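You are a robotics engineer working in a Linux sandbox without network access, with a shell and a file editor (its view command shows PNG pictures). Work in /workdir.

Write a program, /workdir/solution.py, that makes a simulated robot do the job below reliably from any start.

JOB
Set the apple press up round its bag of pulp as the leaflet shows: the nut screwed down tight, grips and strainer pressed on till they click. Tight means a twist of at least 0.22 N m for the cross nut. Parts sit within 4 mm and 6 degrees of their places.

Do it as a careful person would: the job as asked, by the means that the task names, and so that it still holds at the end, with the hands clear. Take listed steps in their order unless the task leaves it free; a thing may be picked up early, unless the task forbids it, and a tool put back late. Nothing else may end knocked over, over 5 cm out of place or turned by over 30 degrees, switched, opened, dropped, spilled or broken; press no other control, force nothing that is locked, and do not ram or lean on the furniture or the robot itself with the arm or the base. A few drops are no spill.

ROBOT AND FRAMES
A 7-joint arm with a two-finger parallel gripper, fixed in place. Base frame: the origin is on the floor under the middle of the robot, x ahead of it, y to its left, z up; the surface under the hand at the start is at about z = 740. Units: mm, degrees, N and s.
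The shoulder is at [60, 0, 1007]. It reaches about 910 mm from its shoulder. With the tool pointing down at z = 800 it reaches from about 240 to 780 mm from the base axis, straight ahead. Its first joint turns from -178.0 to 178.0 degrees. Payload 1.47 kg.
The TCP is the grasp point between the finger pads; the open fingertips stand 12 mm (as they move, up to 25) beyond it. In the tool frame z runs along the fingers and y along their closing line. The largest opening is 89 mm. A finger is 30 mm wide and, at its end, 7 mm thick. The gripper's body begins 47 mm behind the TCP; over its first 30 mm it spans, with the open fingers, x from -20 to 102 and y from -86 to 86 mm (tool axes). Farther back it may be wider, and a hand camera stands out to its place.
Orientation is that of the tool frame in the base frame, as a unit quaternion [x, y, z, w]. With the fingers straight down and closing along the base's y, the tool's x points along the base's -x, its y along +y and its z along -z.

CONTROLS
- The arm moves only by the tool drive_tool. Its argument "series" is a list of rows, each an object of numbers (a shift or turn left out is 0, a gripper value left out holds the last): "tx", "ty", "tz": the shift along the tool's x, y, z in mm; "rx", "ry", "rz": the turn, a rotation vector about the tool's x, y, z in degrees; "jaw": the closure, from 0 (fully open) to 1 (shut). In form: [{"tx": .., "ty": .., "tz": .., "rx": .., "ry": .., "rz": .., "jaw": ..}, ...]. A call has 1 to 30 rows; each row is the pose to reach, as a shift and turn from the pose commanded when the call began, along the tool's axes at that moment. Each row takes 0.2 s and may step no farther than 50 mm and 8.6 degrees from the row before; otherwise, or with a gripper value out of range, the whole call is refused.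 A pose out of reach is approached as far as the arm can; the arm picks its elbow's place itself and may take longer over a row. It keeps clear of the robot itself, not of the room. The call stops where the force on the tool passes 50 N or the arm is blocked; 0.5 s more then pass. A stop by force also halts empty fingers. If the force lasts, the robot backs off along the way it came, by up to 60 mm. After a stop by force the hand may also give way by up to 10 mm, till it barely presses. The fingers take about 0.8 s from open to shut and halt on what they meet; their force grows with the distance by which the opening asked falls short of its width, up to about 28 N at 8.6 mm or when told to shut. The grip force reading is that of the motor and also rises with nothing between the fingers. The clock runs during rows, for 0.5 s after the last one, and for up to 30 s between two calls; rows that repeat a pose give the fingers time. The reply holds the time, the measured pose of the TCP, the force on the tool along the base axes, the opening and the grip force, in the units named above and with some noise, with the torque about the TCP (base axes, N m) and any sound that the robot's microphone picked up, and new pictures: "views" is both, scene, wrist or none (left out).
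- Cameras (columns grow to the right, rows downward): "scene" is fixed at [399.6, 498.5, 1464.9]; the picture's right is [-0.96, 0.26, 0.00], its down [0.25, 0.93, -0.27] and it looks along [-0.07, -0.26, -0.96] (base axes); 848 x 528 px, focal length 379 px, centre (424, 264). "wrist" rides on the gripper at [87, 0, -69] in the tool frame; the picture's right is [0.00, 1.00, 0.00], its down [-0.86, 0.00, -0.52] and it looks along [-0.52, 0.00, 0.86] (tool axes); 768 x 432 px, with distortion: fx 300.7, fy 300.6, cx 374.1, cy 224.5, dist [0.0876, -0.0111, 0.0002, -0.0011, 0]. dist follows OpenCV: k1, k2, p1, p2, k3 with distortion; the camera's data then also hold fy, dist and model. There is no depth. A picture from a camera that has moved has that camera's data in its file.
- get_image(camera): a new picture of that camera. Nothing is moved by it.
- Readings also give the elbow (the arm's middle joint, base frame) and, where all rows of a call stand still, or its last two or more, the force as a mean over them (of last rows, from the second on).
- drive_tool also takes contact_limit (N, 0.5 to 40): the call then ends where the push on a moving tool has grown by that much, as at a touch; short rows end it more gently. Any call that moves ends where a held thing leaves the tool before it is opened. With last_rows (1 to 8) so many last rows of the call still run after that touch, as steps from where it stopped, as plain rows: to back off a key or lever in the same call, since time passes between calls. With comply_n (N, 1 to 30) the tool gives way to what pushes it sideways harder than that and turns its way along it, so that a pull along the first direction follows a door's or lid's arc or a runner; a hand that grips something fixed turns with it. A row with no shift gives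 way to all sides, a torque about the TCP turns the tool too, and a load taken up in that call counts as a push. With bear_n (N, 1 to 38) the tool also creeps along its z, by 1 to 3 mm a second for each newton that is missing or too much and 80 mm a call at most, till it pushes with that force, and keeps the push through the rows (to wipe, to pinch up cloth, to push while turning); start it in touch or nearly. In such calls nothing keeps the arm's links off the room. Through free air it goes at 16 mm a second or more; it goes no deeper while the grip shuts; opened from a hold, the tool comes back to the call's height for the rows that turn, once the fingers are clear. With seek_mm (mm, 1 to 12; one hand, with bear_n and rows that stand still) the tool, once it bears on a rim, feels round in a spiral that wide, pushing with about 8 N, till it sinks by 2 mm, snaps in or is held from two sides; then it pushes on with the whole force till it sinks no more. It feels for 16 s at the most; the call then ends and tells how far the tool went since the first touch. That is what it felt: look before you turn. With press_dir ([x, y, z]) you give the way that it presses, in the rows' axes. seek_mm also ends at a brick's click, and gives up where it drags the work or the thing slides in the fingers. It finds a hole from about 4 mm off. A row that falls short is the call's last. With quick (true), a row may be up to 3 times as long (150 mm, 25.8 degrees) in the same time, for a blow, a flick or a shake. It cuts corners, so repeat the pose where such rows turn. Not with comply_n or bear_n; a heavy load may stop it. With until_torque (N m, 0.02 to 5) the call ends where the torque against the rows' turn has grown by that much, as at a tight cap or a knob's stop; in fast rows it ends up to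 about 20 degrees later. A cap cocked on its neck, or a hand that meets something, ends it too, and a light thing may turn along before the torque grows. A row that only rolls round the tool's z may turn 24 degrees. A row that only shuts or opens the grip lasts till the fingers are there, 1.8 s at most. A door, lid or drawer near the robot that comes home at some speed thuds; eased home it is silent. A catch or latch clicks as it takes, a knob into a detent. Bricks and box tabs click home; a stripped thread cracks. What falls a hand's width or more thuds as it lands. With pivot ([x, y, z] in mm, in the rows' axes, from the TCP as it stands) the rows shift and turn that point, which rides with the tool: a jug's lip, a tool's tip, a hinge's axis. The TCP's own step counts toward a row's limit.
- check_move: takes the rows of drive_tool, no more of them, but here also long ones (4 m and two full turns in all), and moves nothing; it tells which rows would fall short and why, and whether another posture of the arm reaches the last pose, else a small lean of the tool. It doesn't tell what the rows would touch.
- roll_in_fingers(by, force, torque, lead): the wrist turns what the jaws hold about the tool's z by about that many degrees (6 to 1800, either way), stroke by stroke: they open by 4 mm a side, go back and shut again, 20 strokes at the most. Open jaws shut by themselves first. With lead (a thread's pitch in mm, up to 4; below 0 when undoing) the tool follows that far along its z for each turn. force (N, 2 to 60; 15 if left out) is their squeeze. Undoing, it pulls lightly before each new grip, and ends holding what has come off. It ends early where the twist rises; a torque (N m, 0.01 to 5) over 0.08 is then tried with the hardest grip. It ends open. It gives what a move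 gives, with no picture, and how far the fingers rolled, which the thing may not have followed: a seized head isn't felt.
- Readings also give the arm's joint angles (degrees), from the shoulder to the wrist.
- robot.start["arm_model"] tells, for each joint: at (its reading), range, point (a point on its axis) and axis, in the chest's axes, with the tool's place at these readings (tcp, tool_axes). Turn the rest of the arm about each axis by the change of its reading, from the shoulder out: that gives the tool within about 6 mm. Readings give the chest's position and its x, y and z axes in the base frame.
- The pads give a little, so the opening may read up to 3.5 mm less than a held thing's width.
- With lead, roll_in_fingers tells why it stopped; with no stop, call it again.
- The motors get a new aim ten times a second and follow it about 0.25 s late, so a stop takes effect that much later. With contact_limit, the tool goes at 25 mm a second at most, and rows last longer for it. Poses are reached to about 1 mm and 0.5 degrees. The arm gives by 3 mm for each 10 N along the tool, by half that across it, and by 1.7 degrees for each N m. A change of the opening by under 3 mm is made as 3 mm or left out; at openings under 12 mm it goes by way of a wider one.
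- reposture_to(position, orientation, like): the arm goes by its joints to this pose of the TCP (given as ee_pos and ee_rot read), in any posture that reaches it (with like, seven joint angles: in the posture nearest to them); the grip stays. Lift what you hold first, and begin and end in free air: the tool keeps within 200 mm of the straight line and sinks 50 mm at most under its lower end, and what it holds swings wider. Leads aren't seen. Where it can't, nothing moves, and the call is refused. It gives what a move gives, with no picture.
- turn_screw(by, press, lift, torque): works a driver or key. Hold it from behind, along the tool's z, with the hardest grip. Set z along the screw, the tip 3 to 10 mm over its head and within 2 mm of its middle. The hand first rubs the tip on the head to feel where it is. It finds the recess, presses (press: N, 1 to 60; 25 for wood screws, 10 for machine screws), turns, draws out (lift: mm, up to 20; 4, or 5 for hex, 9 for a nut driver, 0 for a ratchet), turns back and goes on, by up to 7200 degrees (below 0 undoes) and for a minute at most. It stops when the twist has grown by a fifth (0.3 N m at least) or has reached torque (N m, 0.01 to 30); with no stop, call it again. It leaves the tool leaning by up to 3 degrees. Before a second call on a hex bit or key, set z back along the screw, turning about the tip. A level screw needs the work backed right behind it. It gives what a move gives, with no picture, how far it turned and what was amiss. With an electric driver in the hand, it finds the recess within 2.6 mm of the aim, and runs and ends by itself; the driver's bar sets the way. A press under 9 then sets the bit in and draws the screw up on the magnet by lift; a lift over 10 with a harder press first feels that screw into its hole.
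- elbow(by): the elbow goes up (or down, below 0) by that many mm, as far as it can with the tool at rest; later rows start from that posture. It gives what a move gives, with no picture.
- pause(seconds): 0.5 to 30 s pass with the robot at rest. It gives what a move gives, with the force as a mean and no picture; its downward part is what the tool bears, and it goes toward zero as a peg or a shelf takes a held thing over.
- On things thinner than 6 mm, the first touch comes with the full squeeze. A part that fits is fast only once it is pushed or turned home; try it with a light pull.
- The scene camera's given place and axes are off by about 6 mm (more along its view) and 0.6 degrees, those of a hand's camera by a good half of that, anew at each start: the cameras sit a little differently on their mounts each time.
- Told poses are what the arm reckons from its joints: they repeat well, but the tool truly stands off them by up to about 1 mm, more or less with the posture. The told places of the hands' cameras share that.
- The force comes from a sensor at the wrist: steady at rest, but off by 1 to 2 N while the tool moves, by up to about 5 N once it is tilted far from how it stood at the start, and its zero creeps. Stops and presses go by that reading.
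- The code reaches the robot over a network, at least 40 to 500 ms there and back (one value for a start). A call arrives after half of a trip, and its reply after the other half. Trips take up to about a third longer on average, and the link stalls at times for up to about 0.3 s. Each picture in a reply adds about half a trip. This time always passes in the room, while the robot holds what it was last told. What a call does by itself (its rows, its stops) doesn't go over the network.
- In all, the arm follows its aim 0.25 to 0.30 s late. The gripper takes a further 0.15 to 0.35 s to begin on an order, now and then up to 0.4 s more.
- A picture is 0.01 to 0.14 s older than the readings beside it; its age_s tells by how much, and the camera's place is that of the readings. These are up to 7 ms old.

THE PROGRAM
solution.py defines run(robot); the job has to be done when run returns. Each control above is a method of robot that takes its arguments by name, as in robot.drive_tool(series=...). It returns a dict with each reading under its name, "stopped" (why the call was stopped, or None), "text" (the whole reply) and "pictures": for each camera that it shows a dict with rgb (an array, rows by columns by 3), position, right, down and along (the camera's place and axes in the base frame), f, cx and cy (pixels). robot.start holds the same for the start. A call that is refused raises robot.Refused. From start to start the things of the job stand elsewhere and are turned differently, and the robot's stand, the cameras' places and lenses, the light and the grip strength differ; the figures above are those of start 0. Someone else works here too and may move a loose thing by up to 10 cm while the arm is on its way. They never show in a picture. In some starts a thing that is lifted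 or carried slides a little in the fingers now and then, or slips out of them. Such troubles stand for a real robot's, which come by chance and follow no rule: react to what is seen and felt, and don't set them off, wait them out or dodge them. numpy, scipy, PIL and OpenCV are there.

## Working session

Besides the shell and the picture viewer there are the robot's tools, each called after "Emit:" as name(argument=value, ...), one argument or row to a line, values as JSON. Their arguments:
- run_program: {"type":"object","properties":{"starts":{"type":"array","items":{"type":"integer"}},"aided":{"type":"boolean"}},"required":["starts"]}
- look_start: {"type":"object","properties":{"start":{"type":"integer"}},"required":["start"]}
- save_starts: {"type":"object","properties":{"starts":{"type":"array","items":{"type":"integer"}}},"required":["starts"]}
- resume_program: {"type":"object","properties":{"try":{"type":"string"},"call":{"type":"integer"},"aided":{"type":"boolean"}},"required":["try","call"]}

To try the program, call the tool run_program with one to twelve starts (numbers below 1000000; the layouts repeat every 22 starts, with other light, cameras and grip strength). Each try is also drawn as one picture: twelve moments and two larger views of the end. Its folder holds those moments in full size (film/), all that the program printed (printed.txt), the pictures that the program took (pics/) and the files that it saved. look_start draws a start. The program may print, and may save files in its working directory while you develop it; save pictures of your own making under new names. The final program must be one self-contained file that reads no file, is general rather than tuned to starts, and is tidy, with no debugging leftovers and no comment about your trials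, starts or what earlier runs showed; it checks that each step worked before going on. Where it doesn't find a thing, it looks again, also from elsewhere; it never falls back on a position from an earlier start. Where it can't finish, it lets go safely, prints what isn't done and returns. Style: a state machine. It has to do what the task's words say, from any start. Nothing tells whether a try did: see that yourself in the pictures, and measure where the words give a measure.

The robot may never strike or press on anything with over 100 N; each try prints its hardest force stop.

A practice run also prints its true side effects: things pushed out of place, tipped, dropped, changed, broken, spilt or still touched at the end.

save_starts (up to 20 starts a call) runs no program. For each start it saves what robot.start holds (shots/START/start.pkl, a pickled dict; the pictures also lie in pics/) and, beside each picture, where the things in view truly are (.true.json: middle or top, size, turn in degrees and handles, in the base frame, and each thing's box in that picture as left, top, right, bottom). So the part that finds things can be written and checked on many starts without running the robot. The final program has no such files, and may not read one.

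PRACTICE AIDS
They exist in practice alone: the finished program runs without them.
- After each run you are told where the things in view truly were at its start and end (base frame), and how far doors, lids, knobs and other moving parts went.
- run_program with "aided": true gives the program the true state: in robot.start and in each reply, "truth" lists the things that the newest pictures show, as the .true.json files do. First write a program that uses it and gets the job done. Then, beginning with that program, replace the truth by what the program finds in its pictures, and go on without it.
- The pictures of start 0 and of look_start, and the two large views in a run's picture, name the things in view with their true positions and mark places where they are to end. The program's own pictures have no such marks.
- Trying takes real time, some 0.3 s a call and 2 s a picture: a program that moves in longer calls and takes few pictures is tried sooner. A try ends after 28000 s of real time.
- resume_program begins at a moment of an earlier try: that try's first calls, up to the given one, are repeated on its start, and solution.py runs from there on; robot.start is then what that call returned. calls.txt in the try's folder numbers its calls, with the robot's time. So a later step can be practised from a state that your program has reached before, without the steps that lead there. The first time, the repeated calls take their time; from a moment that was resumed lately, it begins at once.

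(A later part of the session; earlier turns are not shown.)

```bash
cd /workdir; cat src/f_planning.py src/g_steps.py; cat dev/dbg.py dev/x.py; cat tmp/base.py
```

```text
# ---------------------------------------------------------------- choosing a grasp

def all_round(z, width):
    return [((0, 0, z), turn(z=a)[:3, 0], width, 0.0) for a in range(0, 180, 15)]


def slat(k, z, cost):
    return apply(turn(z=16.3 * k), (79.6, 0, z)), turn(z=16.3 * k)[:3, 0], 8.8, cost


X, Y = np.eye(3)[:2]
SLATS = [((77.5, 0, 97), X, 13.0, 0.0), *[slat(k, 97, 0.5 * abs(k)) for k in (-5, -3, -2, 2, 3, 5)],
         *[slat(k, 8, 2.0) for k in (-5, -2, 2, 5)]]
# Where the pads may take a part: a point, the closing line, the width there and a cost.
HANDLES = {
    "green half": SLATS, "red half": SLATS,
    "pin": all_round(96, 18.8) + all_round(99, 18.8),
    "half plate": [((CRIB, y, 27), X, 22.0, abs(y) / 50) for y in range(-24, 25, 8)] + [((37.6, 0, 7), X, 73.5, 3.0)],
    "block": [((x, 0, 16), Y, 22.0, abs(x) / 25) for x in range(-40, 41, 10)]
    + [((x, 0, 12), axis, width, 3.0) for x in (-53, -20, 0, 20, 53) for axis, width in ((Y, 22.0), (UP, 24.0))],
    "thrust plate": all_round(20, 33.6),
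    "nut": [((0, 0, 16), Y, 30.0, 0.0), ((0, 0, 8), Y, 30.0, 1.0), ((0, 0, 12), UP, 24.0, 0.0)]
    + [((x, 0, z), X, 9.6, 0.0) for x in (-PEG_X, PEG_X) for z in (32, 35)],
    "grip": all_round(27, 24.0) + [((0, 0, 22), UP, 44.0, 1.0)],
    "dish": [((x, 0, 35), X, 3.0, 0.3) for x in (-48.5, 48.5)]
    + [((x, y, 35), Y, 3.0, 0.5) for x in (-24, 24) for y in (-26.5, 26.5)]
    + [((x, 0, z), Y, 56.0, 2.0 * (z < 20)) for x in (-28, 28) for z in (10, 34)] + [((x, 0, 22), UP, 44.0, 2.0) for x in (-40, 40)],
    "strainer": all_round(31, 27.6) + all_round(35, 27.6),
}
BITES = {4: 0.6, 8: 0.15, 12: 0.0}
SIDEWAYS = {-11: 0.8, -8: 0.3, 0: 0.0, 8: 0.3, 11: 0.8}
STEEPEST, TIGHTEST, FAR, BACK = 72.0, 1.0, 16.0, 36.0
FIT, SHIFT, TIP, TOPPLE = "fit it", "shift it on the bench", "tip it upright", "let it topple"


class Grasps:
    """All the ways to hold one kind of part, as poses of the tool in the part's frame."""

    def __init__(self, kind):
        rows = []
        for point, across, width, cost in HANDLES[kind]:
            first = unit(np.cross(np.cross(across, UP if abs(across[2]) < 0.5 else Y), across))
            for y, angle in itertools.product((across, -across), range(0, 360, 10)):
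                frame = shift(*point)
                frame[:3, :3] = np.c_[np.cross(y, first), y, first] @ turn(y=angle)[:3, :3]
                rows += [(frame @ shift(-side, 0, bite - fingertip(width)), width, cost + BITES[bite] + SIDEWAYS[side])
                         for bite in BITES for side in SIDEWAYS]
        self.shape, self.fits = SHAPES[kind], {}
        self.tools, self.widths, self.costs = (np.array(column) for column in zip(*rows))
        self.tips = np.array([fingertip(width) for width in self.widths])
        if kind == "pin":
            eyes = self.tools[:, :3, :3] @ CAMERA_AT + self.tools[:, :3, 3]
            shaft_span = np.degrees(np.arccos((unit(eyes) * unit(eyes - 80 * UP)).sum(1)))
            self.costs += 0.3 * np.maximum(13 - shaft_span, 0)

    def suit(self, purpose):
        """Which grasps suit a purpose: the nut is tipped by a peg, fitted along its axis and else taken by its hub."""
        if self.shape is not SHAPES["nut"]:
            return np.ones(len(self.tools), bool)
        along_axis = (self.tools[:, 2, 2] < -0.999) & (length(self.tools[:, :2, 3]) < 1)
        return {TIP: self.widths < 12, FIT: along_axis}.get(purpose, self.widths > 12)

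    def above(self, pose, floor):
        """Which grasps lean no more than they may and keep the hand above the floor, with the part at this pose."""
        upward, heights = pose[2, :3] @ self.tools[:, :3, :3], self.tools[:, :3, 3] @ pose[2, :3] + pose[2, 3]
        tips = self.tips * upward[:, 2] - 15 * np.abs(upward[:, 0]) - (self.widths / 2 + 16) * np.abs(upward[:, 1])
        usable = (heights + tips > floor + 2) & (-upward[:, 2] > np.cos(np.radians(STEEPEST)))
        usable[usable] = heights[usable] + (upward[usable] @ HAND.corners.T).min(1) > floor + 6
        return usable

    def fit(self, k):
        """Whether the hand touches the part with its pads alone."""
        if k not in self.fits:
            self.fits[k] = all(gap((shape, self.tools[k]), (self.shape, np.eye(4))) > 1.0
                               for shape in (finger_shape(self.widths[k] + 5), HAND))
        return self.fits[k]


def gap(one, other):
    """A lower bound of the distance between two things, each (shape, pose), up to FAR."""
    least = FAR
    for (shape, pose), (body, place) in ((one, other), (other, one)):
        between = inverse(place) @ pose
        middle = apply(between, shape.middle)
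        if length(middle - np.clip(middle, body.low, body.high)) > shape.radius + FAR:
            return FAR
        points = apply(between, shape.points)
        points = points[((points > body.low - FAR) & (points < body.high + FAR)).all(1)]
        if len(points):
            least = min(least, body.distance(points).min())
    return least


class Move:
    """What is to be done with a part: where the tool picks it and how the tool then holds it (both in the
    part's frame), its width there, the opening to come with, how far it comes in along the fingers,
    and the poses on the part's way, the last one its goal."""

    def __init__(self, part, purpose, pick, tool, width, opening, back, route):
        self.part, self.purpose, self.pick, self.tool, self.width = part, purpose, pick, tool, width
        self.opening, self.back, self.route, self.origin = opening, back, route, part.pose


class Planner:
    """Chooses grasps that the arm reaches and that keep the hand clear of everything."""
    RISES = (20, 55, 100, 160, 230)

    def __init__(self, site, kinematics):
        self.site, self.kinematics, self.grasps = site, kinematics, {}

    def grasps_of(self, kind):
        if kind not in self.grasps:
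            self.grasps[kind] = Grasps(kind)
        return self.grasps[kind]

    def postures(self, tools):
        """The joint angles for tool poses, and a cost for each that is infinite out of reach."""
        keys = np.round(np.c_[tools[:, :3, 3] / 14, tools[:, :3, 1:3].reshape(-1, 6) * 12]).astype(int)
        _, first, which = np.unique(keys, axis=0, return_index=True, return_inverse=True)
        joints, reached = self.kinematics.solve(tools[first])
        lifts = np.clip(BENCH_Z + SPINDLE_Z + 70 - tools[first, 2, 3], 50, 110)
        lifted, liftable = self.kinematics.solve([shift(z=lift) @ tool for lift, tool in zip(lifts, tools[first])])
        strain = np.maximum(self.kinematics.strain(joints), self.kinematics.strain(lifted))
        strain[~reached | ~liftable | (np.abs(lifted - joints).max(1) > 60)] = np.inf
        lean = np.degrees(np.arccos(np.clip(-tools[:, 2, 2], -1, 1)))
        slant = np.degrees(np.arccos(np.clip(-tools[:, 2, :3] @ CAMERA_VIEW, -1, 1)))
        return joints[which.ravel()], strain[which.ravel()] + 0.5 * (lean / 45) ** 2 + 0.3 * (slant / 50) ** 2 + np.abs(tools[:, 2, 1])

    def clearance(self, tools, opening, joints, but=()):
        """How near the hand and arm come to anything at these tool poses and above the first and last of them."""
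        centres, radii = self.kinematics.links(joints)
        things, least = self.site.things(*but) + self.site.bounds, min(FAR, (centres[:, 2] - radii).min() - self.site.bench_z)
        ends = [tools[0]] + [tools[-1]] * bool(np.abs(tools[-1] - tools[0])[:2].max() > 0.1)
        for tool in [*tools[::-1], *(shift(z=rise) @ end for rise in self.RISES for end in ends)]:
            balls = centres + tool[:3, 3] - tools[-1][:3, 3]
            for shape, pose in things:
                least = min(least, gap((finger_shape(opening), tool), (shape, pose)), gap((HAND, tool), (shape, pose)) - 1.5)
                if shape.radius > 100 and shape is not self.site.bounds[-1][0]:
                    least = min(least, (shape.distance(apply(inverse(pose), balls)) - radii).min())
                if least < TIGHTEST:
                    return least
        return least

    def crowding(self, tools, opening, joints, but=()):
        """A cost that grows as the clearance shrinks."""
        clear = self.clearance(tools, opening, joints, but)
        return np.inf if clear < TIGHTEST else 5 / clear - 5 / FAR

    def tilted(self, part, angle):
        """The part's pose with its far side raised by an angle, as fingers that reach out so will leave it."""
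        outward = unit((part.centre - self.kinematics.shoulder) * [1, 1, 0])
        pose = about(part.centre, turn(*angle * np.cross(outward, UP))) @ part.pose
        return shift(z=apply(part.pose, part.shape.corners)[:, 2].min() - apply(pose, part.shape.corners)[:, 2].min()) @ pose

    def choose(self, parts, purpose, routes, shun, tilt=0.0):
        """The best move of one of the parts along one of the routes, or None.  Shunned grasps cost more."""
        grasps, floor = self.grasps_of(parts[0].kind), self.site.bench_z
        origins, goals = [self.tilted(part, tilt) for part in parts], [route[-1] for route in routes]
        pickable = [grasps.suit(purpose) & grasps.above(origin, floor) for origin in origins]
        placeable = [grasps.above(goal, floor) & np.any(pickable, 0) for goal in goals]
        if not np.any(placeable):
            return None
        pick_joints, pick_costs = self.posture_table(origins, grasps, pickable & np.any(placeable, 0))
        place_joints, place_costs = self.posture_table(goals, grasps, np.array(placeable))
        costs = pick_costs[:, None] + place_costs[None] + grasps.costs
        for tool in shun:
            costs += 0.8 * (np.einsum("nij,ij->n", grasps.tools[:, :3, :3], tool[:3, :3]) > 2.9)
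        known, best, lowest = {}, None, np.inf
        for p, r, k in zip(*np.unravel_index(np.argsort(costs, axis=None), costs.shape)):
            cost, part, tool, width = costs[p, r, k], parts[p], grasps.tools[k], grasps.widths[k]
            if cost >= lowest - 0.1 or len(known) > (400 if best else 2500):
                break
            if not grasps.fit(k):
                continue
            grasp, opening = origins[p] @ tool, width + 14 + tilt / 3
            ends = [([pose @ tool for pose in routes[r]], width + 8, place_joints[r, k]), ([grasp], opening, pick_joints[p, k])]
            keys = [(np.round(np.array(tools)[[0, -1], :3] * [30, 30, 30, 1]).astype(int).tobytes(), wide) for tools, wide, _ in ends]
            for key, end in zip(keys, ends):
                if key not in known and cost + sum(known.get(key, 0) for key in keys) < lowest:
                    known[key] = self.crowding(*end, [part])
            cost += sum(known.get(key, np.inf) for key in keys)
            back = self.way_in(part, grasp, opening, pick_joints[p, k]) if cost < lowest else None
            if back is not None:
                best, lowest = Move(part, purpose, inverse(part.pose) @ grasp, tool, width, opening, back, routes[r]), cost
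                best.cost = cost
        return best

    def way_in(self, part, grasp, opening, joints):
        """0 if the fingers can come straight down to a grasp, BACK if they can come in lengthwise, else None."""
        def misses_part(tools):
            return all(gap((finger_shape(opening), tool), part) > 1 for tool in tools)
        if misses_part(shift(z=z) @ grasp for z in (0, 6, 14, 28, 50, 80)):
            return 0.0
        tools = [grasp @ shift(z=-BACK * share) for share in (1, 0.6, 0.3, 0)]
        if misses_part(tools) and self.clearance(tools, opening, joints, [part]) > TIGHTEST:
            return BACK if self.clearance(tools[:1], opening, joints) > TIGHTEST else None
        return None

    def best_route(self, part, hold, width, routes):
        """The best of the routes for a part that sits so in the fingers, or None if none is open."""
        ways = [np.array(route) @ inverse(hold) for route in routes]
        joints, costs = self.postures(np.array([tools[-1] for tools in ways]))
        best, lowest = None, np.inf
        for k in np.argsort(costs)[:40]:
            low = min(apply(ways[k][-1], shape.corners)[:, 2].min() for shape in (HAND, finger_shape(width + 8)))
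            if costs[k] < lowest and low > self.site.bench_z + 1:
                cost = costs[k] + self.crowding(ways[k], width + 8, joints[k], [part])
                best, lowest = (routes[k], cost) if cost < lowest else (best, lowest)
        return best

    def posture_table(self, poses, grasps, usable):
        """Joint angles and costs for each pose of a part and each grasp; infinite costs for those not usable."""
        which, ks = np.nonzero(usable)
        joints, costs = np.zeros((*usable.shape, 7)), np.full(usable.shape, np.inf)
        joints[which, ks], costs[which, ks] = self.postures(np.array(poses)[which] @ grasps.tools[ks])
        return joints, costs

    def pressing(self, point):
        """The best tool pose that has the shut fingertips on a point from above."""
        tools = np.array([shift(*point) @ tool_down(heading, pitch) @ shift(z=-fingertip(0))
                          for heading in range(0, 360, 15) for pitch in (0, -8, 8)])
        joints, costs = self.postures(tools)
        costs += 20 * (1 + tools[:, 2, 2])
        for k in np.flatnonzero(np.isfinite(costs)):
            costs[k] += self.crowding([shift(z=8) @ tools[k]], 0, joints[k])
        if np.isinf(costs.min()):
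            raise Trouble("the fingers can't get at it")
        return tools[costs.argmin()]

    def view_of(self, part):
        """A tool pose over the press from which the hand camera sees a part there."""
        way = bearing(part.centre - self.kinematics.shoulder)
        views = np.array([viewpoint(part.centre, way + side, 25, max(BENCH_Z + 480 - part.centre[2], 200))
                          for side in range(90, 271, 30)])
        return views[self.postures(views)[1].argmin()]

    def next_move(self, parts, routes, shun):
        """A move that gains something; else one that lays a part where there is such a move; else one that lets it topple."""
        move, rests = self.gaining_move(parts, routes, shun), RESTS[parts[0].kind]
        for tilt, part in itertools.product((0, 16, 22, 28), parts):
            for rest in [resting(part.shape, -part.pose[2, :3]), *rests[:2] * (tilt == 0)]:
                move = move or self.shifting(part, [rest], shun, lambda: self.gaining_move([part], routes, ()), tilt)
        for rest, angle, part in itertools.product(rests[:2], (20, 35, 50, 62), parts):
            if move is None and np.abs(rest[2, :3] - part.pose[2, :3]).max() > 0.3:
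                move = self.choose([part], TOPPLE, self.to_free_spots(part, self.toppling(part.shape, rest, angle)), shun)
        return move

    def gaining_move(self, parts, routes, shun):
        """The move that fits one of the parts, else one that stands a part upright, else None."""
        move, upright = self.choose(parts, FIT, routes, shun), RESTS[parts[0].kind][0]
        for part in parts:
< truncated lines 254-285 >
...ut, shun):
        """The move that rolls a nut from its side over the rim of its hub; None for any other part."""
        if nut.kind != "nut" or abs(nut.pose[2, 2]) > 0.7:
            return None
        bore = nut.pose[:3, 2]
        axis, angle = unit(np.cross(bore, UP)), angle_between(bore, UP)
        rim = nut.pose[:3, 3] - HUB_RADIUS * np.cross(axis, bore)
        return self.choose([nut], TIP, [[shift(z=0.6 * share) @ about(rim, turn(*axis * angle * share)) @ nut.pose
                                         for share in np.linspace(0, 1, 7)[1:]]], shun)

    def free_spots(self, part, count=3):
        """Points of the bench with room round them, handy for the arm."""
        site = self.site
        grid = np.dstack(np.meshgrid(*[np.arange(a + 60, b - 59, 20) for a, b in zip(site.low, site.high)]))
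        spots = apply(site.press.pose, level(grid.reshape(-1, 2), 0))
        room = np.minimum(grid - site.low, site.high - grid).min(-1).ravel() + 30
        for (shape, pose), z in itertools.product(site.things(part), (8, 66)):
            room = np.minimum(room, shape.distance(apply(inverse(pose), spots + z * UP)))
        room -= part.shape.radius
        reach = length((spots - self.kinematics.shoulder)[:, :2])
        cost = np.maximum(70 - room, 0) + 0.3 * np.abs(reach - 450) + 0.03 * length(spots - part.centre) + 1e4 * (room < 12)
        chosen = []
        while len(chosen) < count and cost.min() < 1e4:
            chosen.append(spots[cost.argmin()])
            cost[length(spots - chosen[-1]) < 90] = np.inf
        return chosen


# ---------------------------------------------------------------- the leaflet's steps

class Step:
    """A part's place in the press's frame, the ways to it as shifts from that place, and the turns that it may
    have there.  Its bearers, each a thing's number in the assembly and a point of it, are what it has to meet;
    its gate, given likewise, is what it has to get past on the way.  A part that has to be fastened stands
    proud of its place till it is.  From less than the slack over its goal, it can only slide home."""

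    def __init__(self, kind, place, ways, bearers, turns=(0,), proud=0.0, gate=(), slack=2.5):
        self.kind, self.place, self.ways, self.turns, self.proud = kind, place, ways, turns, proud
        self.bearers, self.gate, self.slack = bearers, gate, slack

    def frame(self, assembly, bearers=()):
        """The press's frame, moved as the bearers are off their seats."""
        if self.kind == "grip":
            return assembly[NUT].pose
        press, bearers = assembly[PRESS].pose, bearers or self.bearers
        meant = np.array([point for _, point in bearers], float)
        found = np.array([apply(inverse(press) @ assembly[k].pose @ inverse(assembly[k].seat), point) for k, point in bearers])
        yaw = wrap(bearing(found[-1] - found[0]) - bearing(meant[-1] - meant[0])) * (length((meant[-1] - meant[0])[:2]) > 10)
        return press @ shift(*found.mean(0)) @ turn(z=yaw) @ shift(*-meant.mean(0))

    def concerned(self, assembly):
        """The things of the assembly that the part has to meet or get past."""
        return [assembly[k] for k in sorted({k for k, _ in [*self.bearers, *self.gate]})]

    def routes(self, frame):
        return [[frame @ shift(*offset) @ self.place @ turn(z=angle) for offset in [*way, (0, 0, self.proud)]]
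                for way in self.ways for angle in self.turns]

    def seats(self, frame):
        """The poses that a part may have in its place, or nearly in it."""
        turns = range(0, 180, 10) if self.kind == "nut" else (0,)
        return [frame @ shift(z=z) @ self.place @ turn(z=angle) for z in (0, 5, 11) for angle in turns]

    def seat_of(self, part, frame):
        """The place, with that of its turns that is nearest to the part's."""
        yaw = bearing((inverse(frame @ self.place) @ part.pose)[:2, 0])
        return self.place @ turn(z=yaw if self.turns is ANY_TURN else min(self.turns, key=lambda angle: abs(wrap(yaw - angle))))

    def has(self, part, frame, fastened):
        """Whether a part is in its place.  One that is fastened there can only be off by the error of the measure."""
        over, within = (0.0, 5.0) if fastened else (self.proud, 3.5)
        offset, middle = inverse(frame @ self.seat_of(part, frame)) @ part.pose, part.shape.middle
        miss = apply(offset, middle) - middle
        if self.kind == "block" and offset[2, 3] + CRIB * abs(offset[2, 0]) + 11 * abs(offset[2, 1]) > 2.4:
            return False
        return length(miss - UP * np.clip(miss[2], 0, over)) < within and length(as_vector(offset)[3:]) < 5


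def from_above(height):
    return [[(0, 0, height)]]


def block_step(layer, side):
    """A block lies in the notches of the two battens or blocks under it."""
    frame, under = turn(z=90 * layer) @ shift(0, CRIB * side, 178 + 16 * layer), HALF_PLATES + 2 * layer
    return Step("block", frame, from_above(18), [(under + k, apply(frame, (x, 0, 0))) for k, x in enumerate((CRIB, -CRIB))], END_FOR_END)


def half_plate_step(side):
    """A half plate goes down between the spindle and the basket's rib; the second one lies true to the first."""
    gate = [(SPINDLE, BAG_Z * UP), (BASKET + (side < 0), (72 * side, 0, BAG_Z))]
    bearers = gate if side > 0 else [(HALF_PLATES, (0, -CRIB, BAG_Z)), gate[0], (HALF_PLATES, (0, CRIB, BAG_Z))]
    return Step("half plate", shift(z=BAG_Z) @ turn(z=90 - 90 * side), [[(10 * side, 0, 33), (0, 0, 33)]], bearers, gate=gate)


ANY_TURN, END_FOR_END = range(0, 360, 15), (0, 180)
PRESS, SPINDLE, BASKET, HALF_PLATES, NUT = 0, 1, 2, 6, 15
THRUST_Z, NUT_Z = 234.0, 260.0
BY_TRAY, BY_SPINDLE = [(PRESS, TRAY_Z * UP)], [(SPINDLE, SPINDLE_Z * UP)]
LEAFLET = [
    *[Step(kind, shift(z=TRAY_Z) @ turn(z=90 - 90 * side), [[(6 * side, 0, 92), (6 * side, 0, 3.5), (0, 0, 3.5)]], BY_TRAY)
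      for kind, side in (("green half", 1), ("red half", -1))],
    *[Step("pin", shift(0, PIN_Y * side, 77.5), from_above(89),
           [(k, (0, PIN_Y * side, BAG_Z)) for k in (PRESS, BASKET, BASKET + 1, BASKET + 1)], ANY_TURN, slack=8) for side in (1, -1)],
    *[half_plate_step(side) for side in (1, -1)],
    *[block_step(layer, side) for layer in range(3) for side in (1, -1)],
    Step("thrust plate", shift(z=THRUST_Z), from_above(SPINDLE_Z - THRUST_Z + 10), BY_SPINDLE, ANY_TURN),
    Step("nut", shift(z=NUT_Z), from_above(SPINDLE_Z - NUT_Z + 10), BY_SPINDLE, ANY_TURN, 11.5),
    *[Step("grip", shift(PEG_X * side, 0, 19.2), from_above(30), [(NUT, None)], ANY_TURN, 1.3, slack=14) for side in (1, -1)],
    Step("dish", shift(DISH_X), [[(x, y, 9), (0, 0, 9)] for x, y in ((-58, 0), (-14, 62), (-14, -62))], BY_TRAY, END_FOR_END, slack=4),
    Step("strainer", shift(OUTLET_X, 0, 58), from_above(26), BY_TRAY, ANY_TURN, 1.0),
]


# ================= dev only
import pickle, os, time
def _fmt(v):
    if isinstance(v,(float,np.floating)): return '%.2f'%v
    if isinstance(v,np.ndarray): return '['+' '.join('%.1f'%x if np.abs(v).max()>1.001 else '%.2f'%x for x in v.ravel())+']'
    return str(v)
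LOG=[];SHOTS=[];CALLS=[0]
def _out(s):
    with open('log.txt','a') as f: f.write(s+'\n')
def _log(self,*v): _out('   '+' '.join(_fmt(x) for x in v))
Job.log=_log
class Counting:
    def __init__(s,robot): s._r=robot;s.start=robot.start;s.Refused=robot.Refused;s.clock=0
    def __getattr__(s,name):
        if name.startswith('_'): raise AttributeError(name)
        f=getattr(s._r,name)
        def g(**k):
            CALLS[0]+=1
            try: r=f(**k)
            except s.Refused as e: _out(f'      REFUSED {name} {e}');raise
            s.clock=r.get('clock',s.clock)
            t=r['text']
            for key in r:
                if key not in KNOWN and not key.startswith('stopped') and r[key]: _out(f'      {name}.{key}: {str(r[key])[:300]}')
            if r.get('stopped') and 'contact_limit' not in k: _out(f'      STOP {name}: '+r['stopped'])
            return r
        return g
KNOWN={'the tool went since the first touch',"joints allow a turn about the tool's z of",'mean force','stopped','text','taken','truth','pictures','clock','ee_pos','ee_rot','wrist_force','torque','width','grasp_force','joint angles','elbow','chest position','chest axes'}
def _state(job):
    ids={id(v):k for k,v in SHAPES.items()}
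    d={k:v for k,v in job.__dict__.items() if k not in('robot','arm','planner','steps','survey')}
    return dict(d=d,left=len(job.steps),camera=job.arm.camera,aim=job.arm.aim,calls=CALLS[0])
class _P(pickle.Pickler):
    def persistent_id(s,o):
        if isinstance(o,Shape):
            for k,v in SHAPES.items():
                if v is o: return k
            if o is FEET: return 'feet'
        if isinstance(o,type) and o.__name__ in globals() and o.__module__==__name__: return 'class:'+o.__name__
class _Dummy:
    survey=plan=carry=None
class _U(pickle.Unpickler):
    def find_class(s,m,n): return _Dummy if m=='__main__' else super().find_class(m,n)
    def persistent_load(s,k): return globals()[k[6:]] if k.startswith('class:') else FEET if k=='feet' else SHAPES[k]
def _dump(o,name):
    with open(name,'wb') as f: _P(f,2).dump(o)
def _load(name): return _U(open(name,'rb')).load()
def _wrap_state(name):
    f=getattr(Job,name)
    def g(self):
        _out(f'{name} #{CALLS[0]} t{self.robot.clock:.0f} w{time.time()-T0:.0f}')
        if name in SAVE_AT and self.site:
            _dump(_state(self),f'st{CALLS[0]}.pkl')
            if STOP(self,name): return None
        try: return f(self)
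        except Trouble as e: _out(f'   TROUBLE {e}');raise
    setattr(Job,name,g)
_look=Arm.look
def _look2(self):
    p=_look(self);j=JOB[0]
    if j.site:
        _dump(dict(told=p.told,mount=p.camera.mount,tool=self.pose,opening=self.opening,focal=p.focal,centre=p.centre,lens=p.lens,
               rgb=cv2.imencode('.png',p.rgb.astype(np.uint8))[1],site=j.site,held=j.held,hold=j.hold,move=j.move,drift=j.drift),f'look{CALLS[0]}.pkl')
    _out(f'      look {CALLS[0]}')
    return p
Arm.look=_look2
JOB=[None];T0=time.time();SAVE_AT=('plan','spin','lower','press_home','finish','carry','start_thread','recover')
STOP=lambda job,name:False
RESUME=None;EXTRA=None
def run(robot):
    if 'wrist' not in robot.start.get('pictures',{}): robot.start['pictures']=robot.get_image(camera='wrist')['pictures']
    job=JOB[0]=Job(Counting(robot))
    for n in STATES:
        if hasattr(Job,n): _wrap_state(n)
    if RESUME:
        s=_load(RESUME[0]);s['d'].pop('survey',0);job.__dict__.update(s['d']);job.steps=list(LEAFLET[len(LEAFLET)-s['left']:]);job.arm.camera=s['camera'];job.arm.aim=s['aim'];CALLS[0]=s['calls']
        if not hasattr(job.site,'spindle'): job.site.spindle=Thing('spindle',job.site.press.pose)
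        job.planner=Planner(job.site,job.arm.kinematics);job.survey=getattr(job,RESUME[1])
    job.run()
    if EXTRA: EXTRA(job)
STATES='survey plan search approach grasp tip lift carry line_up lower release inspect recover finish start_thread spin tighten press_home give_up set_aside check_all'.split()
Job.TRIES=8
import sys,pickle,glob,os,json,time
_src=''.join(open(f).read() for f in sorted(glob.glob('/workdir/src/[a-z]_*.py')))
with open(f'/workdir/tmp/sol{os.getpid()}.tmp','w') as _f: _f.write(_src)
os.replace(f'/workdir/tmp/sol{os.getpid()}.tmp','/workdir/tmp/sol.py')
sys.path.insert(0,'/workdir/tmp')
from sol import *
def load(s): return pickle.load(open(f'/workdir/shots/{s}/start.pkl','rb'))
KN={'half plate':'half plate','press block':'block','thrust plate':'thrust plate','blue juice dish':'dish','green basket half':'green half','red basket half':'red half','basket pin':'pin','cross nut':'nut','outlet strainer':'strainer','yellow grip':'grip'}
def truth_pose(t):
    k=KN[t['name']];c=np.array(t['centre']);y=t['yaw'];S=SHAPES[k]
    if k.endswith(' half') or k=='half plate': R=turn(z=y+90)
    elif k=='dish': R=turn(z=y+90)
    elif k=='nut' and t['tilt']>45: R=turn(z=y)@turn(x=90)
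    elif k=='grip' and t['tilt']>45: R=turn(z=y)@turn(y=90)
    else: R=turn(z=y)
    return k,shift(*c)@R@shift(*-S.middle)
def truths(s):
    out=[]
    for c in('scene','wrist'):
        for t in json.load(open(f'/workdir/shots/{s}/pics/000_{c}.true.json'))['things']:
            if not any(t['centre']==o['centre'] for o in out): out.append(t)
    return [truth_pose(t) for t in out]
def true_press(s):
    T=dict((k,T) for k,T in truths(s))['strainer'];y=round(bearing(T[:3,0])+90)
    return shift(T[0,3],T[1,3],740)@turn(z=y)@shift(90,-435)
def toolof(d):
    T=shift(*d['ee_pos']);T[:3,:3]=Rotation.from_quat(d['ee_rot']).as_matrix();return T
import sol
class _Dummy:
    survey=plan=carry=None
class _U(pickle.Unpickler):
    def find_class(s,m,n): return _Dummy if m=='__main__' else super().find_class(m,n)
    def persistent_load(s,k): return getattr(sol,k[6:],_Dummy) if k.startswith('class:') else FEET if k=='feet' else SHAPES[k]
def rundir(r): return glob.glob(f'/workdir/runs/{r}*')[0]
def look(r,n):
    d=_U(open(f'{rundir(r)}/look{n}.pkl','rb')).load();cam=Camera();cam.mount=d['mount'];T=d['told']
    d['pic']=Picture(dict(rgb=cv2.imdecode(d['rgb'],1),right=T[:3,0],down=T[:3,1],along=T[:3,2],position=T[:3,3],f=d['focal'][0],fy=d['focal'][1],cx=d['centre'][0],cy=d['centre'][1],dist=d['lens']),cam);d['pic'].fingers=[(finger_shape(d['opening']),d['tool'])]
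    return d
def looks(r): return sorted(int(f.split('look')[-1][:-4]) for f in glob.glob(f'{rundir(r)}/look*.pkl'))
def state(r,n): return _U(open(f'{rundir(r)}/st{n}.pkl','rb')).load()
def draw(pic,things,scale=1,extra=()):
    im=cv2.resize(pic.rgb.astype(np.uint8),None,fx=scale,fy=scale,interpolation=cv2.INTER_CUBIC)
    for k,t in enumerate(things):
        e=Edges(pic,*t,[o for o in things if o is not t])
        for p in e.pixels: cv2.circle(im,tuple(((p+.5)*scale-.5).round().astype(int)),1 if scale>1.5 else 0,(255,0,255),-1)
    for sh,T in extra:
        for p in pic.project(apply(T,sh.points)):
            if pic.holds(p): cv2.circle(im,tuple(((p+.5)*scale-.5).round().astype(int)),1,(0,255,255),-1)
    return im
def save(im,name='a'): cv2.imwrite(f'/workdir/tmp/{name}.png',im[...,::-1])
np.set_printoptions(suppress=True,precision=2,linewidth=160)
def true_site(s):
    ref=pickle.load(open('/workdir/tmp/site19.pkl','rb'));P=true_press(s);K=Kinematics(load(s))
    site=Site.__new__(Site);site.press=Thing('press',P);site.fitted=[];site.spindle=Thing('spindle',P);site.low,site.high=ref.low,ref.high
    site.fixtures=[(sh,P) for sh,_ in ref.fixtures];site.bounds=[(sh,P) for sh,_ in ref.bounds[:-1]]+[(ref.bounds[-1][0],shift(*K.shoulder))]
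    site.loose=[Thing(k,T) for k,T in truths(s)]+[Thing('rack',P@shift(-35,435))]
    return site,K
def runpics(r,cam):
    out=[]
    for f in sorted(glob.glob(f'{rundir(r)}/pics/*wrist.png')):
        if not os.path.exists(f[:-3]+'json'): continue
        d=json.load(open(f[:-3]+'json'));d['rgb']=cv2.imread(f)[...,::-1];out.append((os.path.basename(f),d))
        if len(out)>12: break
    return out
```

```bash
cd /workdir; sed -n 250,290p src/f_planning.py; cat tmp/sm.py; cat lg; cat tmp/v.py; python3 tmp/sm.py 026
```

```text
    def gaining_move(self, parts, routes, shun):
        """The move that fits one of the parts, else one that stands a part upright, else None."""
        move, upright = self.choose(parts, FIT, routes, shun), RESTS[parts[0].kind][0]
        for part in parts:
            if move is None and part.pose[2, 2] < 0.8 < upright[2, 2]:
                move = self.tipping(part, shun) or self.shifting(part, [upright], shun, lambda: True)
        return move

    @staticmethod
    def toppling(shape, rest, angle):
        """The poses that lean by an angle from a resting pose, and from which a shape surely falls back into it."""
        def down(lean, way):
            return -(turn(*turn(z=way)[:3, 0] * lean) @ rest)[2, :3]
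        return [grounded(shape, down(angle, way)) for way in range(0, 360, 90)
                if resting(shape, down(angle + 10, way))[2, :3] @ rest[2, :3] > 0.9]

    def to_free_spots(self, part, poses):
        """Routes that set a part down in one of these poses, turned any way, where the bench is free."""
        return [[shift(*spot + UP * z) @ turn(z=yaw) @ pose for z in (25, 0)]
                for spot in self.free_spots(part) for pose in poses for yaw in range(0, 360, 30)]

    def shifting(self, part, poses, shun, useful, tilt=0.0):
        """A move to a free spot of the bench, where the part, in one of these poses, has to pass a test."""
        here, routes = part.pose, self.to_free_spots(part, poses)
        for _ in range(12):
            move = self.choose([part], SHIFT, routes, shun, tilt)
            if move is None:
                break
            part.pose = move.route[-1]
            passed, part.pose = useful(), here
            if passed:
                return move
            routes = [route for route in routes if np.abs(route[-1] - move.route[-1])[:3, :3].max() > 0.1]
        return None

    def tipping(self, nut, shun):
        """The move that rolls a nut from its side over the rim of its hub; None for any other part."""
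        if nut.kind != "nut" or abs(nut.pose[2, 2]) > 0.7:
            return None
        bore = nut.pose[:3, 2]
        axis, angle = unit(np.cross(bore, UP)), angle_between(bore, UP)
import glob,re,sys,collections
# summary of a batch: attempts per kind, troubles, drops
att=collections.defaultdict(list)
for f in sorted(glob.glob(f'/workdir/runs/{sys.argv[1]}*/log.txt')):
    kind=None;st=None;n=0;ev=[];last=None
    for l in open(f):
        m=re.match(r'   plan (.*?) (fit it|shift it|tip it|let it)',l)
        if m:
            kind=m.group(1)
            if m.group(2)!='fit it' and not(kind=='nut' and m.group(2)=='tip it'): ev.append(f'#{n} {kind} {m.group(2)}')
        m=re.match(r'([a-z_]+) #(\d+)',l)
        if m:
            if st=='lower' and last is not None: att[kind].append(last+1)
            st,n=m.group(1),int(m.group(2));last=None
        m=re.match(r'   lowered (\d+)',l)
        if m: last=int(m.group(1))
        if 'TROUBLE' in l: ev.append(f'#{n} {kind} {st}: '+l.strip()[8:])
        if 'left the tool' in l: ev.append(f'#{n} {kind} DROP')
        if 'passed its limit' in l: ev.append(f'#{n} {kind} {st} FORCE')
        if 'searched' in l and '[]' not in l: ev.append(f'#{n} {l.strip()}')
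        m=re.match(r'   nut back (\S+)',l)
        if m and abs(float(m.group(1)))>1.5: ev.append(f'#{n} nut back {m.group(1)}')
        m=re.match(r'   hold (\S+) (\S+) \[(.*)\]',l)
        if m:
            v=[float(x) for x in m.group(3).split()]
            if st!='lower' and (max(abs(v[0]),abs(v[2]))>3 or abs(v[4])>4 or abs(v[3])>2.5 or float(m.group(1))<.5): ev.append(f'#{n} {kind} hold {m.group(1)} {v}')
        m=re.match(r'   (placed|seen) (\S+)',l)
        if m and float(m.group(2))<.55: ev.append(f'#{n} {kind} {l.strip()}')
    print(f.split('/')[3],st,n);[print('     ',e) for e in ev]
for k,v in att.items(): print(k,dict(sorted(collections.Counter(v).items())))
#!/bin/sh
# lg RUN FROM TO : log lines between two call numbers
awk -v a=$2 -v b=$3 '/^[a-z_]+ #/{n=substr($2,2)+0; if(n>=a&&n<=b) printf "\n%s %s:", $1, $2; next} n>=a&&n<=b{sub(/^ +/,""); gsub(/; the commanded.*/,""); printf " | %s", $0}' runs/$1/log.txt | grep -v ':$' | cut -c1-${4:-700}
from base import *
# v.py RUN n[:x0,y0,x1,y1[,scale]] ...
r=sys.argv[1];ims=[]
for a in sys.argv[2:]:
    n,*c=a.split(':')
    d=look(r,int(n));site=d['site'];pic=d['pic']
    things=[(sh,d['drift']@T) for sh,T in site.things(d['held'])]
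    if d['held']: things.append((d['held'].shape,d['tool']@d['hold']))
    c=[int(v) for v in c[0].split(',')] if c else [0,0,768,432,1]
    s=c[4] if len(c)>4 else max(1,768//(c[2]-c[0]))
    im=draw(pic,things,s);raw=draw(pic,[],s)
    cut=lambda im:im[c[1]*s:c[3]*s,c[0]*s:c[2]*s]
    ims.append(np.hstack([cut(raw),cut(im)]))
w=max(i.shape[1] for i in ims)
save(np.vstack([np.pad(i,((0,0),(0,w-i.shape[1]),(0,0))) for i in ims]))
026_start66 finish 591
      #345 nut shift it
      #367 nut seen 0.50 [-1.4 -0.5 0.4]
      #514 dish seen 0.37 [-2.1 -1.4 -0.7]
026_start67 finish 725
      #0 None survey: the press isn't seen well
      #31 None survey: the press isn't seen well
      #64 None survey: the press isn't seen well
      #100 None survey: the press isn't seen well
      #485 nut tip: it met something as it was tipped
026_start68 finish 671
      #39 green half DROP
      #39 green half lift: the arm was stopped on its way
      #71 green half hold 0.59 [0.2, 0.2, 7.1, -0.1, -0.1, -0.1]
      #71 green half hold 0.62 [0.1, 0.3, 7.0, 0.0, -0.2, -0.2]
      #71 green half hold 0.62 [0.2, 0.3, 7.0, 0.0, -0.2, -0.1]
      #95 red half hold 0.64 [-0.5, -0.3, 5.6, -0.0, -0.1, 0.3]
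      #101 red half hold 0.63 [-0.6, -0.4, 5.8, -0.1, -0.1, 0.4]
      #101 red half hold 0.63 [-0.4, -0.4, 5.7, -0.3, 0.0, 0.2]
      #144 pin hold 0.83 [-0.4, 0.1, 7.8, -1.4, 0.0, 0.0]
      #150 pin hold 0.82 [-0.7, -0.0, 8.2, -1.6, 0.3, 0.1]
      #391 nut DROP
      #391 nut carry: the arm was stopped on its way
      #405 nut shift it
      #550 grip shift it
026_start69 finish 579
026_start70 finish 614
      #135 half plate grasp: the fingers didn't close on it
      #163 half plate hold 0.70 [-0.5, -0.0, 2.9, -0.3, -26.2, 0.0]
      #169 half plate hold 0.82 [0.7, 0.0, 2.3, -0.1, -27.6, -0.0]
      #485 grip shift it
026_start71 finish 607
      #351 nut shift it
      #383 nut tip: it met something as it was tipped
026_start72 finish 661
      #192 block DROP
      #192 block lift: the arm was stopped on its way
      #224 block hold 0.48 [3.8, 0.3, 2.2, 0.1, 2.8, 0.2]
      #224 block hold 0.65 [1.4, 0.0, 4.5, 0.1, 2.4, -0.1]
      #224 block hold 0.72 [1.1, -0.0, 4.9, 0.2, 2.3, -0.1]
      #313 block hold 0.46 [-1.1, -0.2, -0.2, 0.1, -0.5, 0.3]
      #458 grip shift it
      #521 grip shift it
      #592 dish hold 0.52 [-1.3, -0.0, 4.2, -0.2, -2.7, 0.2]
      #598 dish hold 0.82 [-2.1, -0.2, 8.5, -0.2, -2.8, 0.2]
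      #598 dish hold 0.83 [-2.2, -0.2, 8.6, -0.2, -2.8, 0.1]
026_start73 give_up 338
      #118 pin hold 0.75 [-1.8, 0.2, 7.7, -1.4, -0.0, -0.3]
      #124 pin hold 0.76 [-1.9, 0.1, 7.8, -1.5, 0.2, -0.4]
      #265 block DROP
      #265 block lift: the arm was stopped on its way
      #292 block hold 0.23 [-0.03, -0.08, -0.86, 0.03, 0.21, -0.15]
      #292 block lift: it isn't seen in the fingers
      #300 block hold 0.22 [0.21, -0.09, -0.97, 0.11, 0.37, -0.18]
      #300 block line_up: it isn't seen in the fingers
      #307 block hold 0.23 [0.15, -0.08, -0.95, 0.1, 0.21, -0.2]
      #307 block line_up: it isn't seen in the fingers
      #313 block hold 0.25 [0.2, 0.08, -0.62, -0.33, 0.35, 0.56]
      #329 block hold 0.24 [0.21, -0.09, -0.82, 0.09, 0.08, -0.15]
      #329 block lift: it isn't seen in the fingers
      #337 block hold 0.24 [0.25, -0.02, -0.59, -0.05, 0.12, 0.03]
      #337 block line_up: it isn't seen in the fingers
026_start74 finish 612
      #205 block grasp: the fingers didn't close on it
      #483 grip shift it
026_start75 finish 709
      #39 green half DROP
      #39 green half lift: the arm was stopped on its way
      #121 pin hold 0.81 [-0.5, 0.1, 0.1, -3.4, -0.1, -0.2]
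      #124 pin DROP
      #124 pin carry: the arm was stopped on its way
      #265 block grasp: the fingers didn't close on it
      #435 nut shift it
      #579 grip shift it
026_start76 finish 615
      #353 nut shift it
      #501 grip hold 0.65 [-2.3, 0.1, 4.0, -0.1, -0.5, 0.1]
026_start77 finish 572
green half {1: 12}
red half {1: 12}
pin {1: 24}
half plate {1: 24}
block {1: 65, 2: 4, 3: 1}
thrust plate {1: 10, 2: 1}
nut {1: 9, 2: 7}
grip {1: 26, 2: 2}
dish {1: 9, 2: 2}
strainer {1: 5, 2: 6}
```

```bash
cd /workdir; ./lg 026_start73 255 330 200; ls runs/026_start73 | head -50
```

```text
inspect #256: | look 257 | press [0.11 0.36 -0.41 0.04 -0.04 0.20] | placed 0.77 [-0.23 -0.40 1.00 0.17 -0.34 0.16]
plan #257: | plan block fit it 3.30 [483.5 63.3 751.3] [8.6 0.0 12.2] [-0.34 -0.94]
approach #257: | look 261 | seen 0.87 [-0.51 -0.05 0.22]
grasp #261: | grasp 22.00 22.00 [-0.85 0.90 0.17 -0.15 -0.02 0.20] [-0.10 -0.10 0.90]
lift #265: | drive_tool.heard: thud | STOP drive_tool: stopped in row 8: the held thing left the tool | TROUBLE the arm was stopped on its way
search #270: | look 274 | look 278 | look 282 | searched []
plan #282: | plan block fit it 3.14 [502.8 43.6 751.3] [2.6 0.0 12.9] [0.64 -0.77]
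approach #282: | look 286 | seen 0.55 [-1.4 0.5 0.0]
grasp #286: | grasp 24.10 22.00 [0.01 -0.25 0.61 0.17 0.27 0.19] [1.7 -0.8 0.1]
lift #292: | lifted 24.10 [1.5 -0.5 -0.6] [0.08 0.17 0.15] | look 295 | hold 0.23 0 [-0.03 -0.08 -0.86 0.03 0.21 -0.15] | TROUBLE it isn't seen in the fingers
line_up #300: | look 301 | hold 0.22 0 [0.21 -0.09 -0.97 0.11 0.37 -0.18] | TROUBLE it isn't seen in the fingers
line_up #307: | look 308 | hold 0.23 0 [0.15 -0.08 -0.95 0.10 0.21 -0.20] | TROUBLE it isn't seen in the fingers
line_up #313: | look 314 | hold 0.25 0 [0.20 0.08 -0.62 -0.33 0.35 0.56]
lower #317: | lowered 0 0.74 True [0.00 0.00]
plan #320: | plan block fit it 3.12 [179.5 599.1 751.2] [-2.6 0.0 12.9] [0.64 -0.77]
approach #320: | look 324 | seen 0.56 [-0.24 0.66 0.04]
grasp #324: | grasp 24.10 22.00 [0.19 0.65 0.21 -0.04 0.13 0.01] [0.70 0.70 0.50]
lift #329: | lifted 24.10 [0.80 0.20 -0.20] [-0.02 0.06 0.00] | look 332 | hold 0.24 0 [0.21 -0.09 -0.82 0.09 0.08 -0.15] | TROUBLE it isn't seen in the fingers
calls.txt
log.txt
look301.pkl
look308.pkl
look314.pkl
look338.pkl
look91.pkl
printed.txt
solution.py
st104.pkl
st108.pkl
st121.pkl
st126.pkl
st130.pkl
st141.pkl
st149.pkl
st154.pkl
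st165.pkl
st173.pkl
st178.pkl
st191.pkl
st198.pkl
st203.pkl
st216.pkl
st223.pkl
st227.pkl
st239.pkl
st246.pkl
st257.pkl
st267.pkl
st282.pkl
st295.pkl
st297.pkl
st301.pkl
st303.pkl
st308.pkl
st31.pkl
st310.pkl
st317.pkl
st320.pkl
st332.pkl
st334.pkl
st338.pkl
st42.pkl
st55.pkl
st59.pkl
st70.pkl
st83.pkl
st87.pkl
st98.pkl
```

```bash
cd /workdir/tmp; OMP_NUM_THREADS=1 python3 v.py 026_start73 301:230,180,530,420,2 314:230,180,530,420,2
```

```text
(no output)
```

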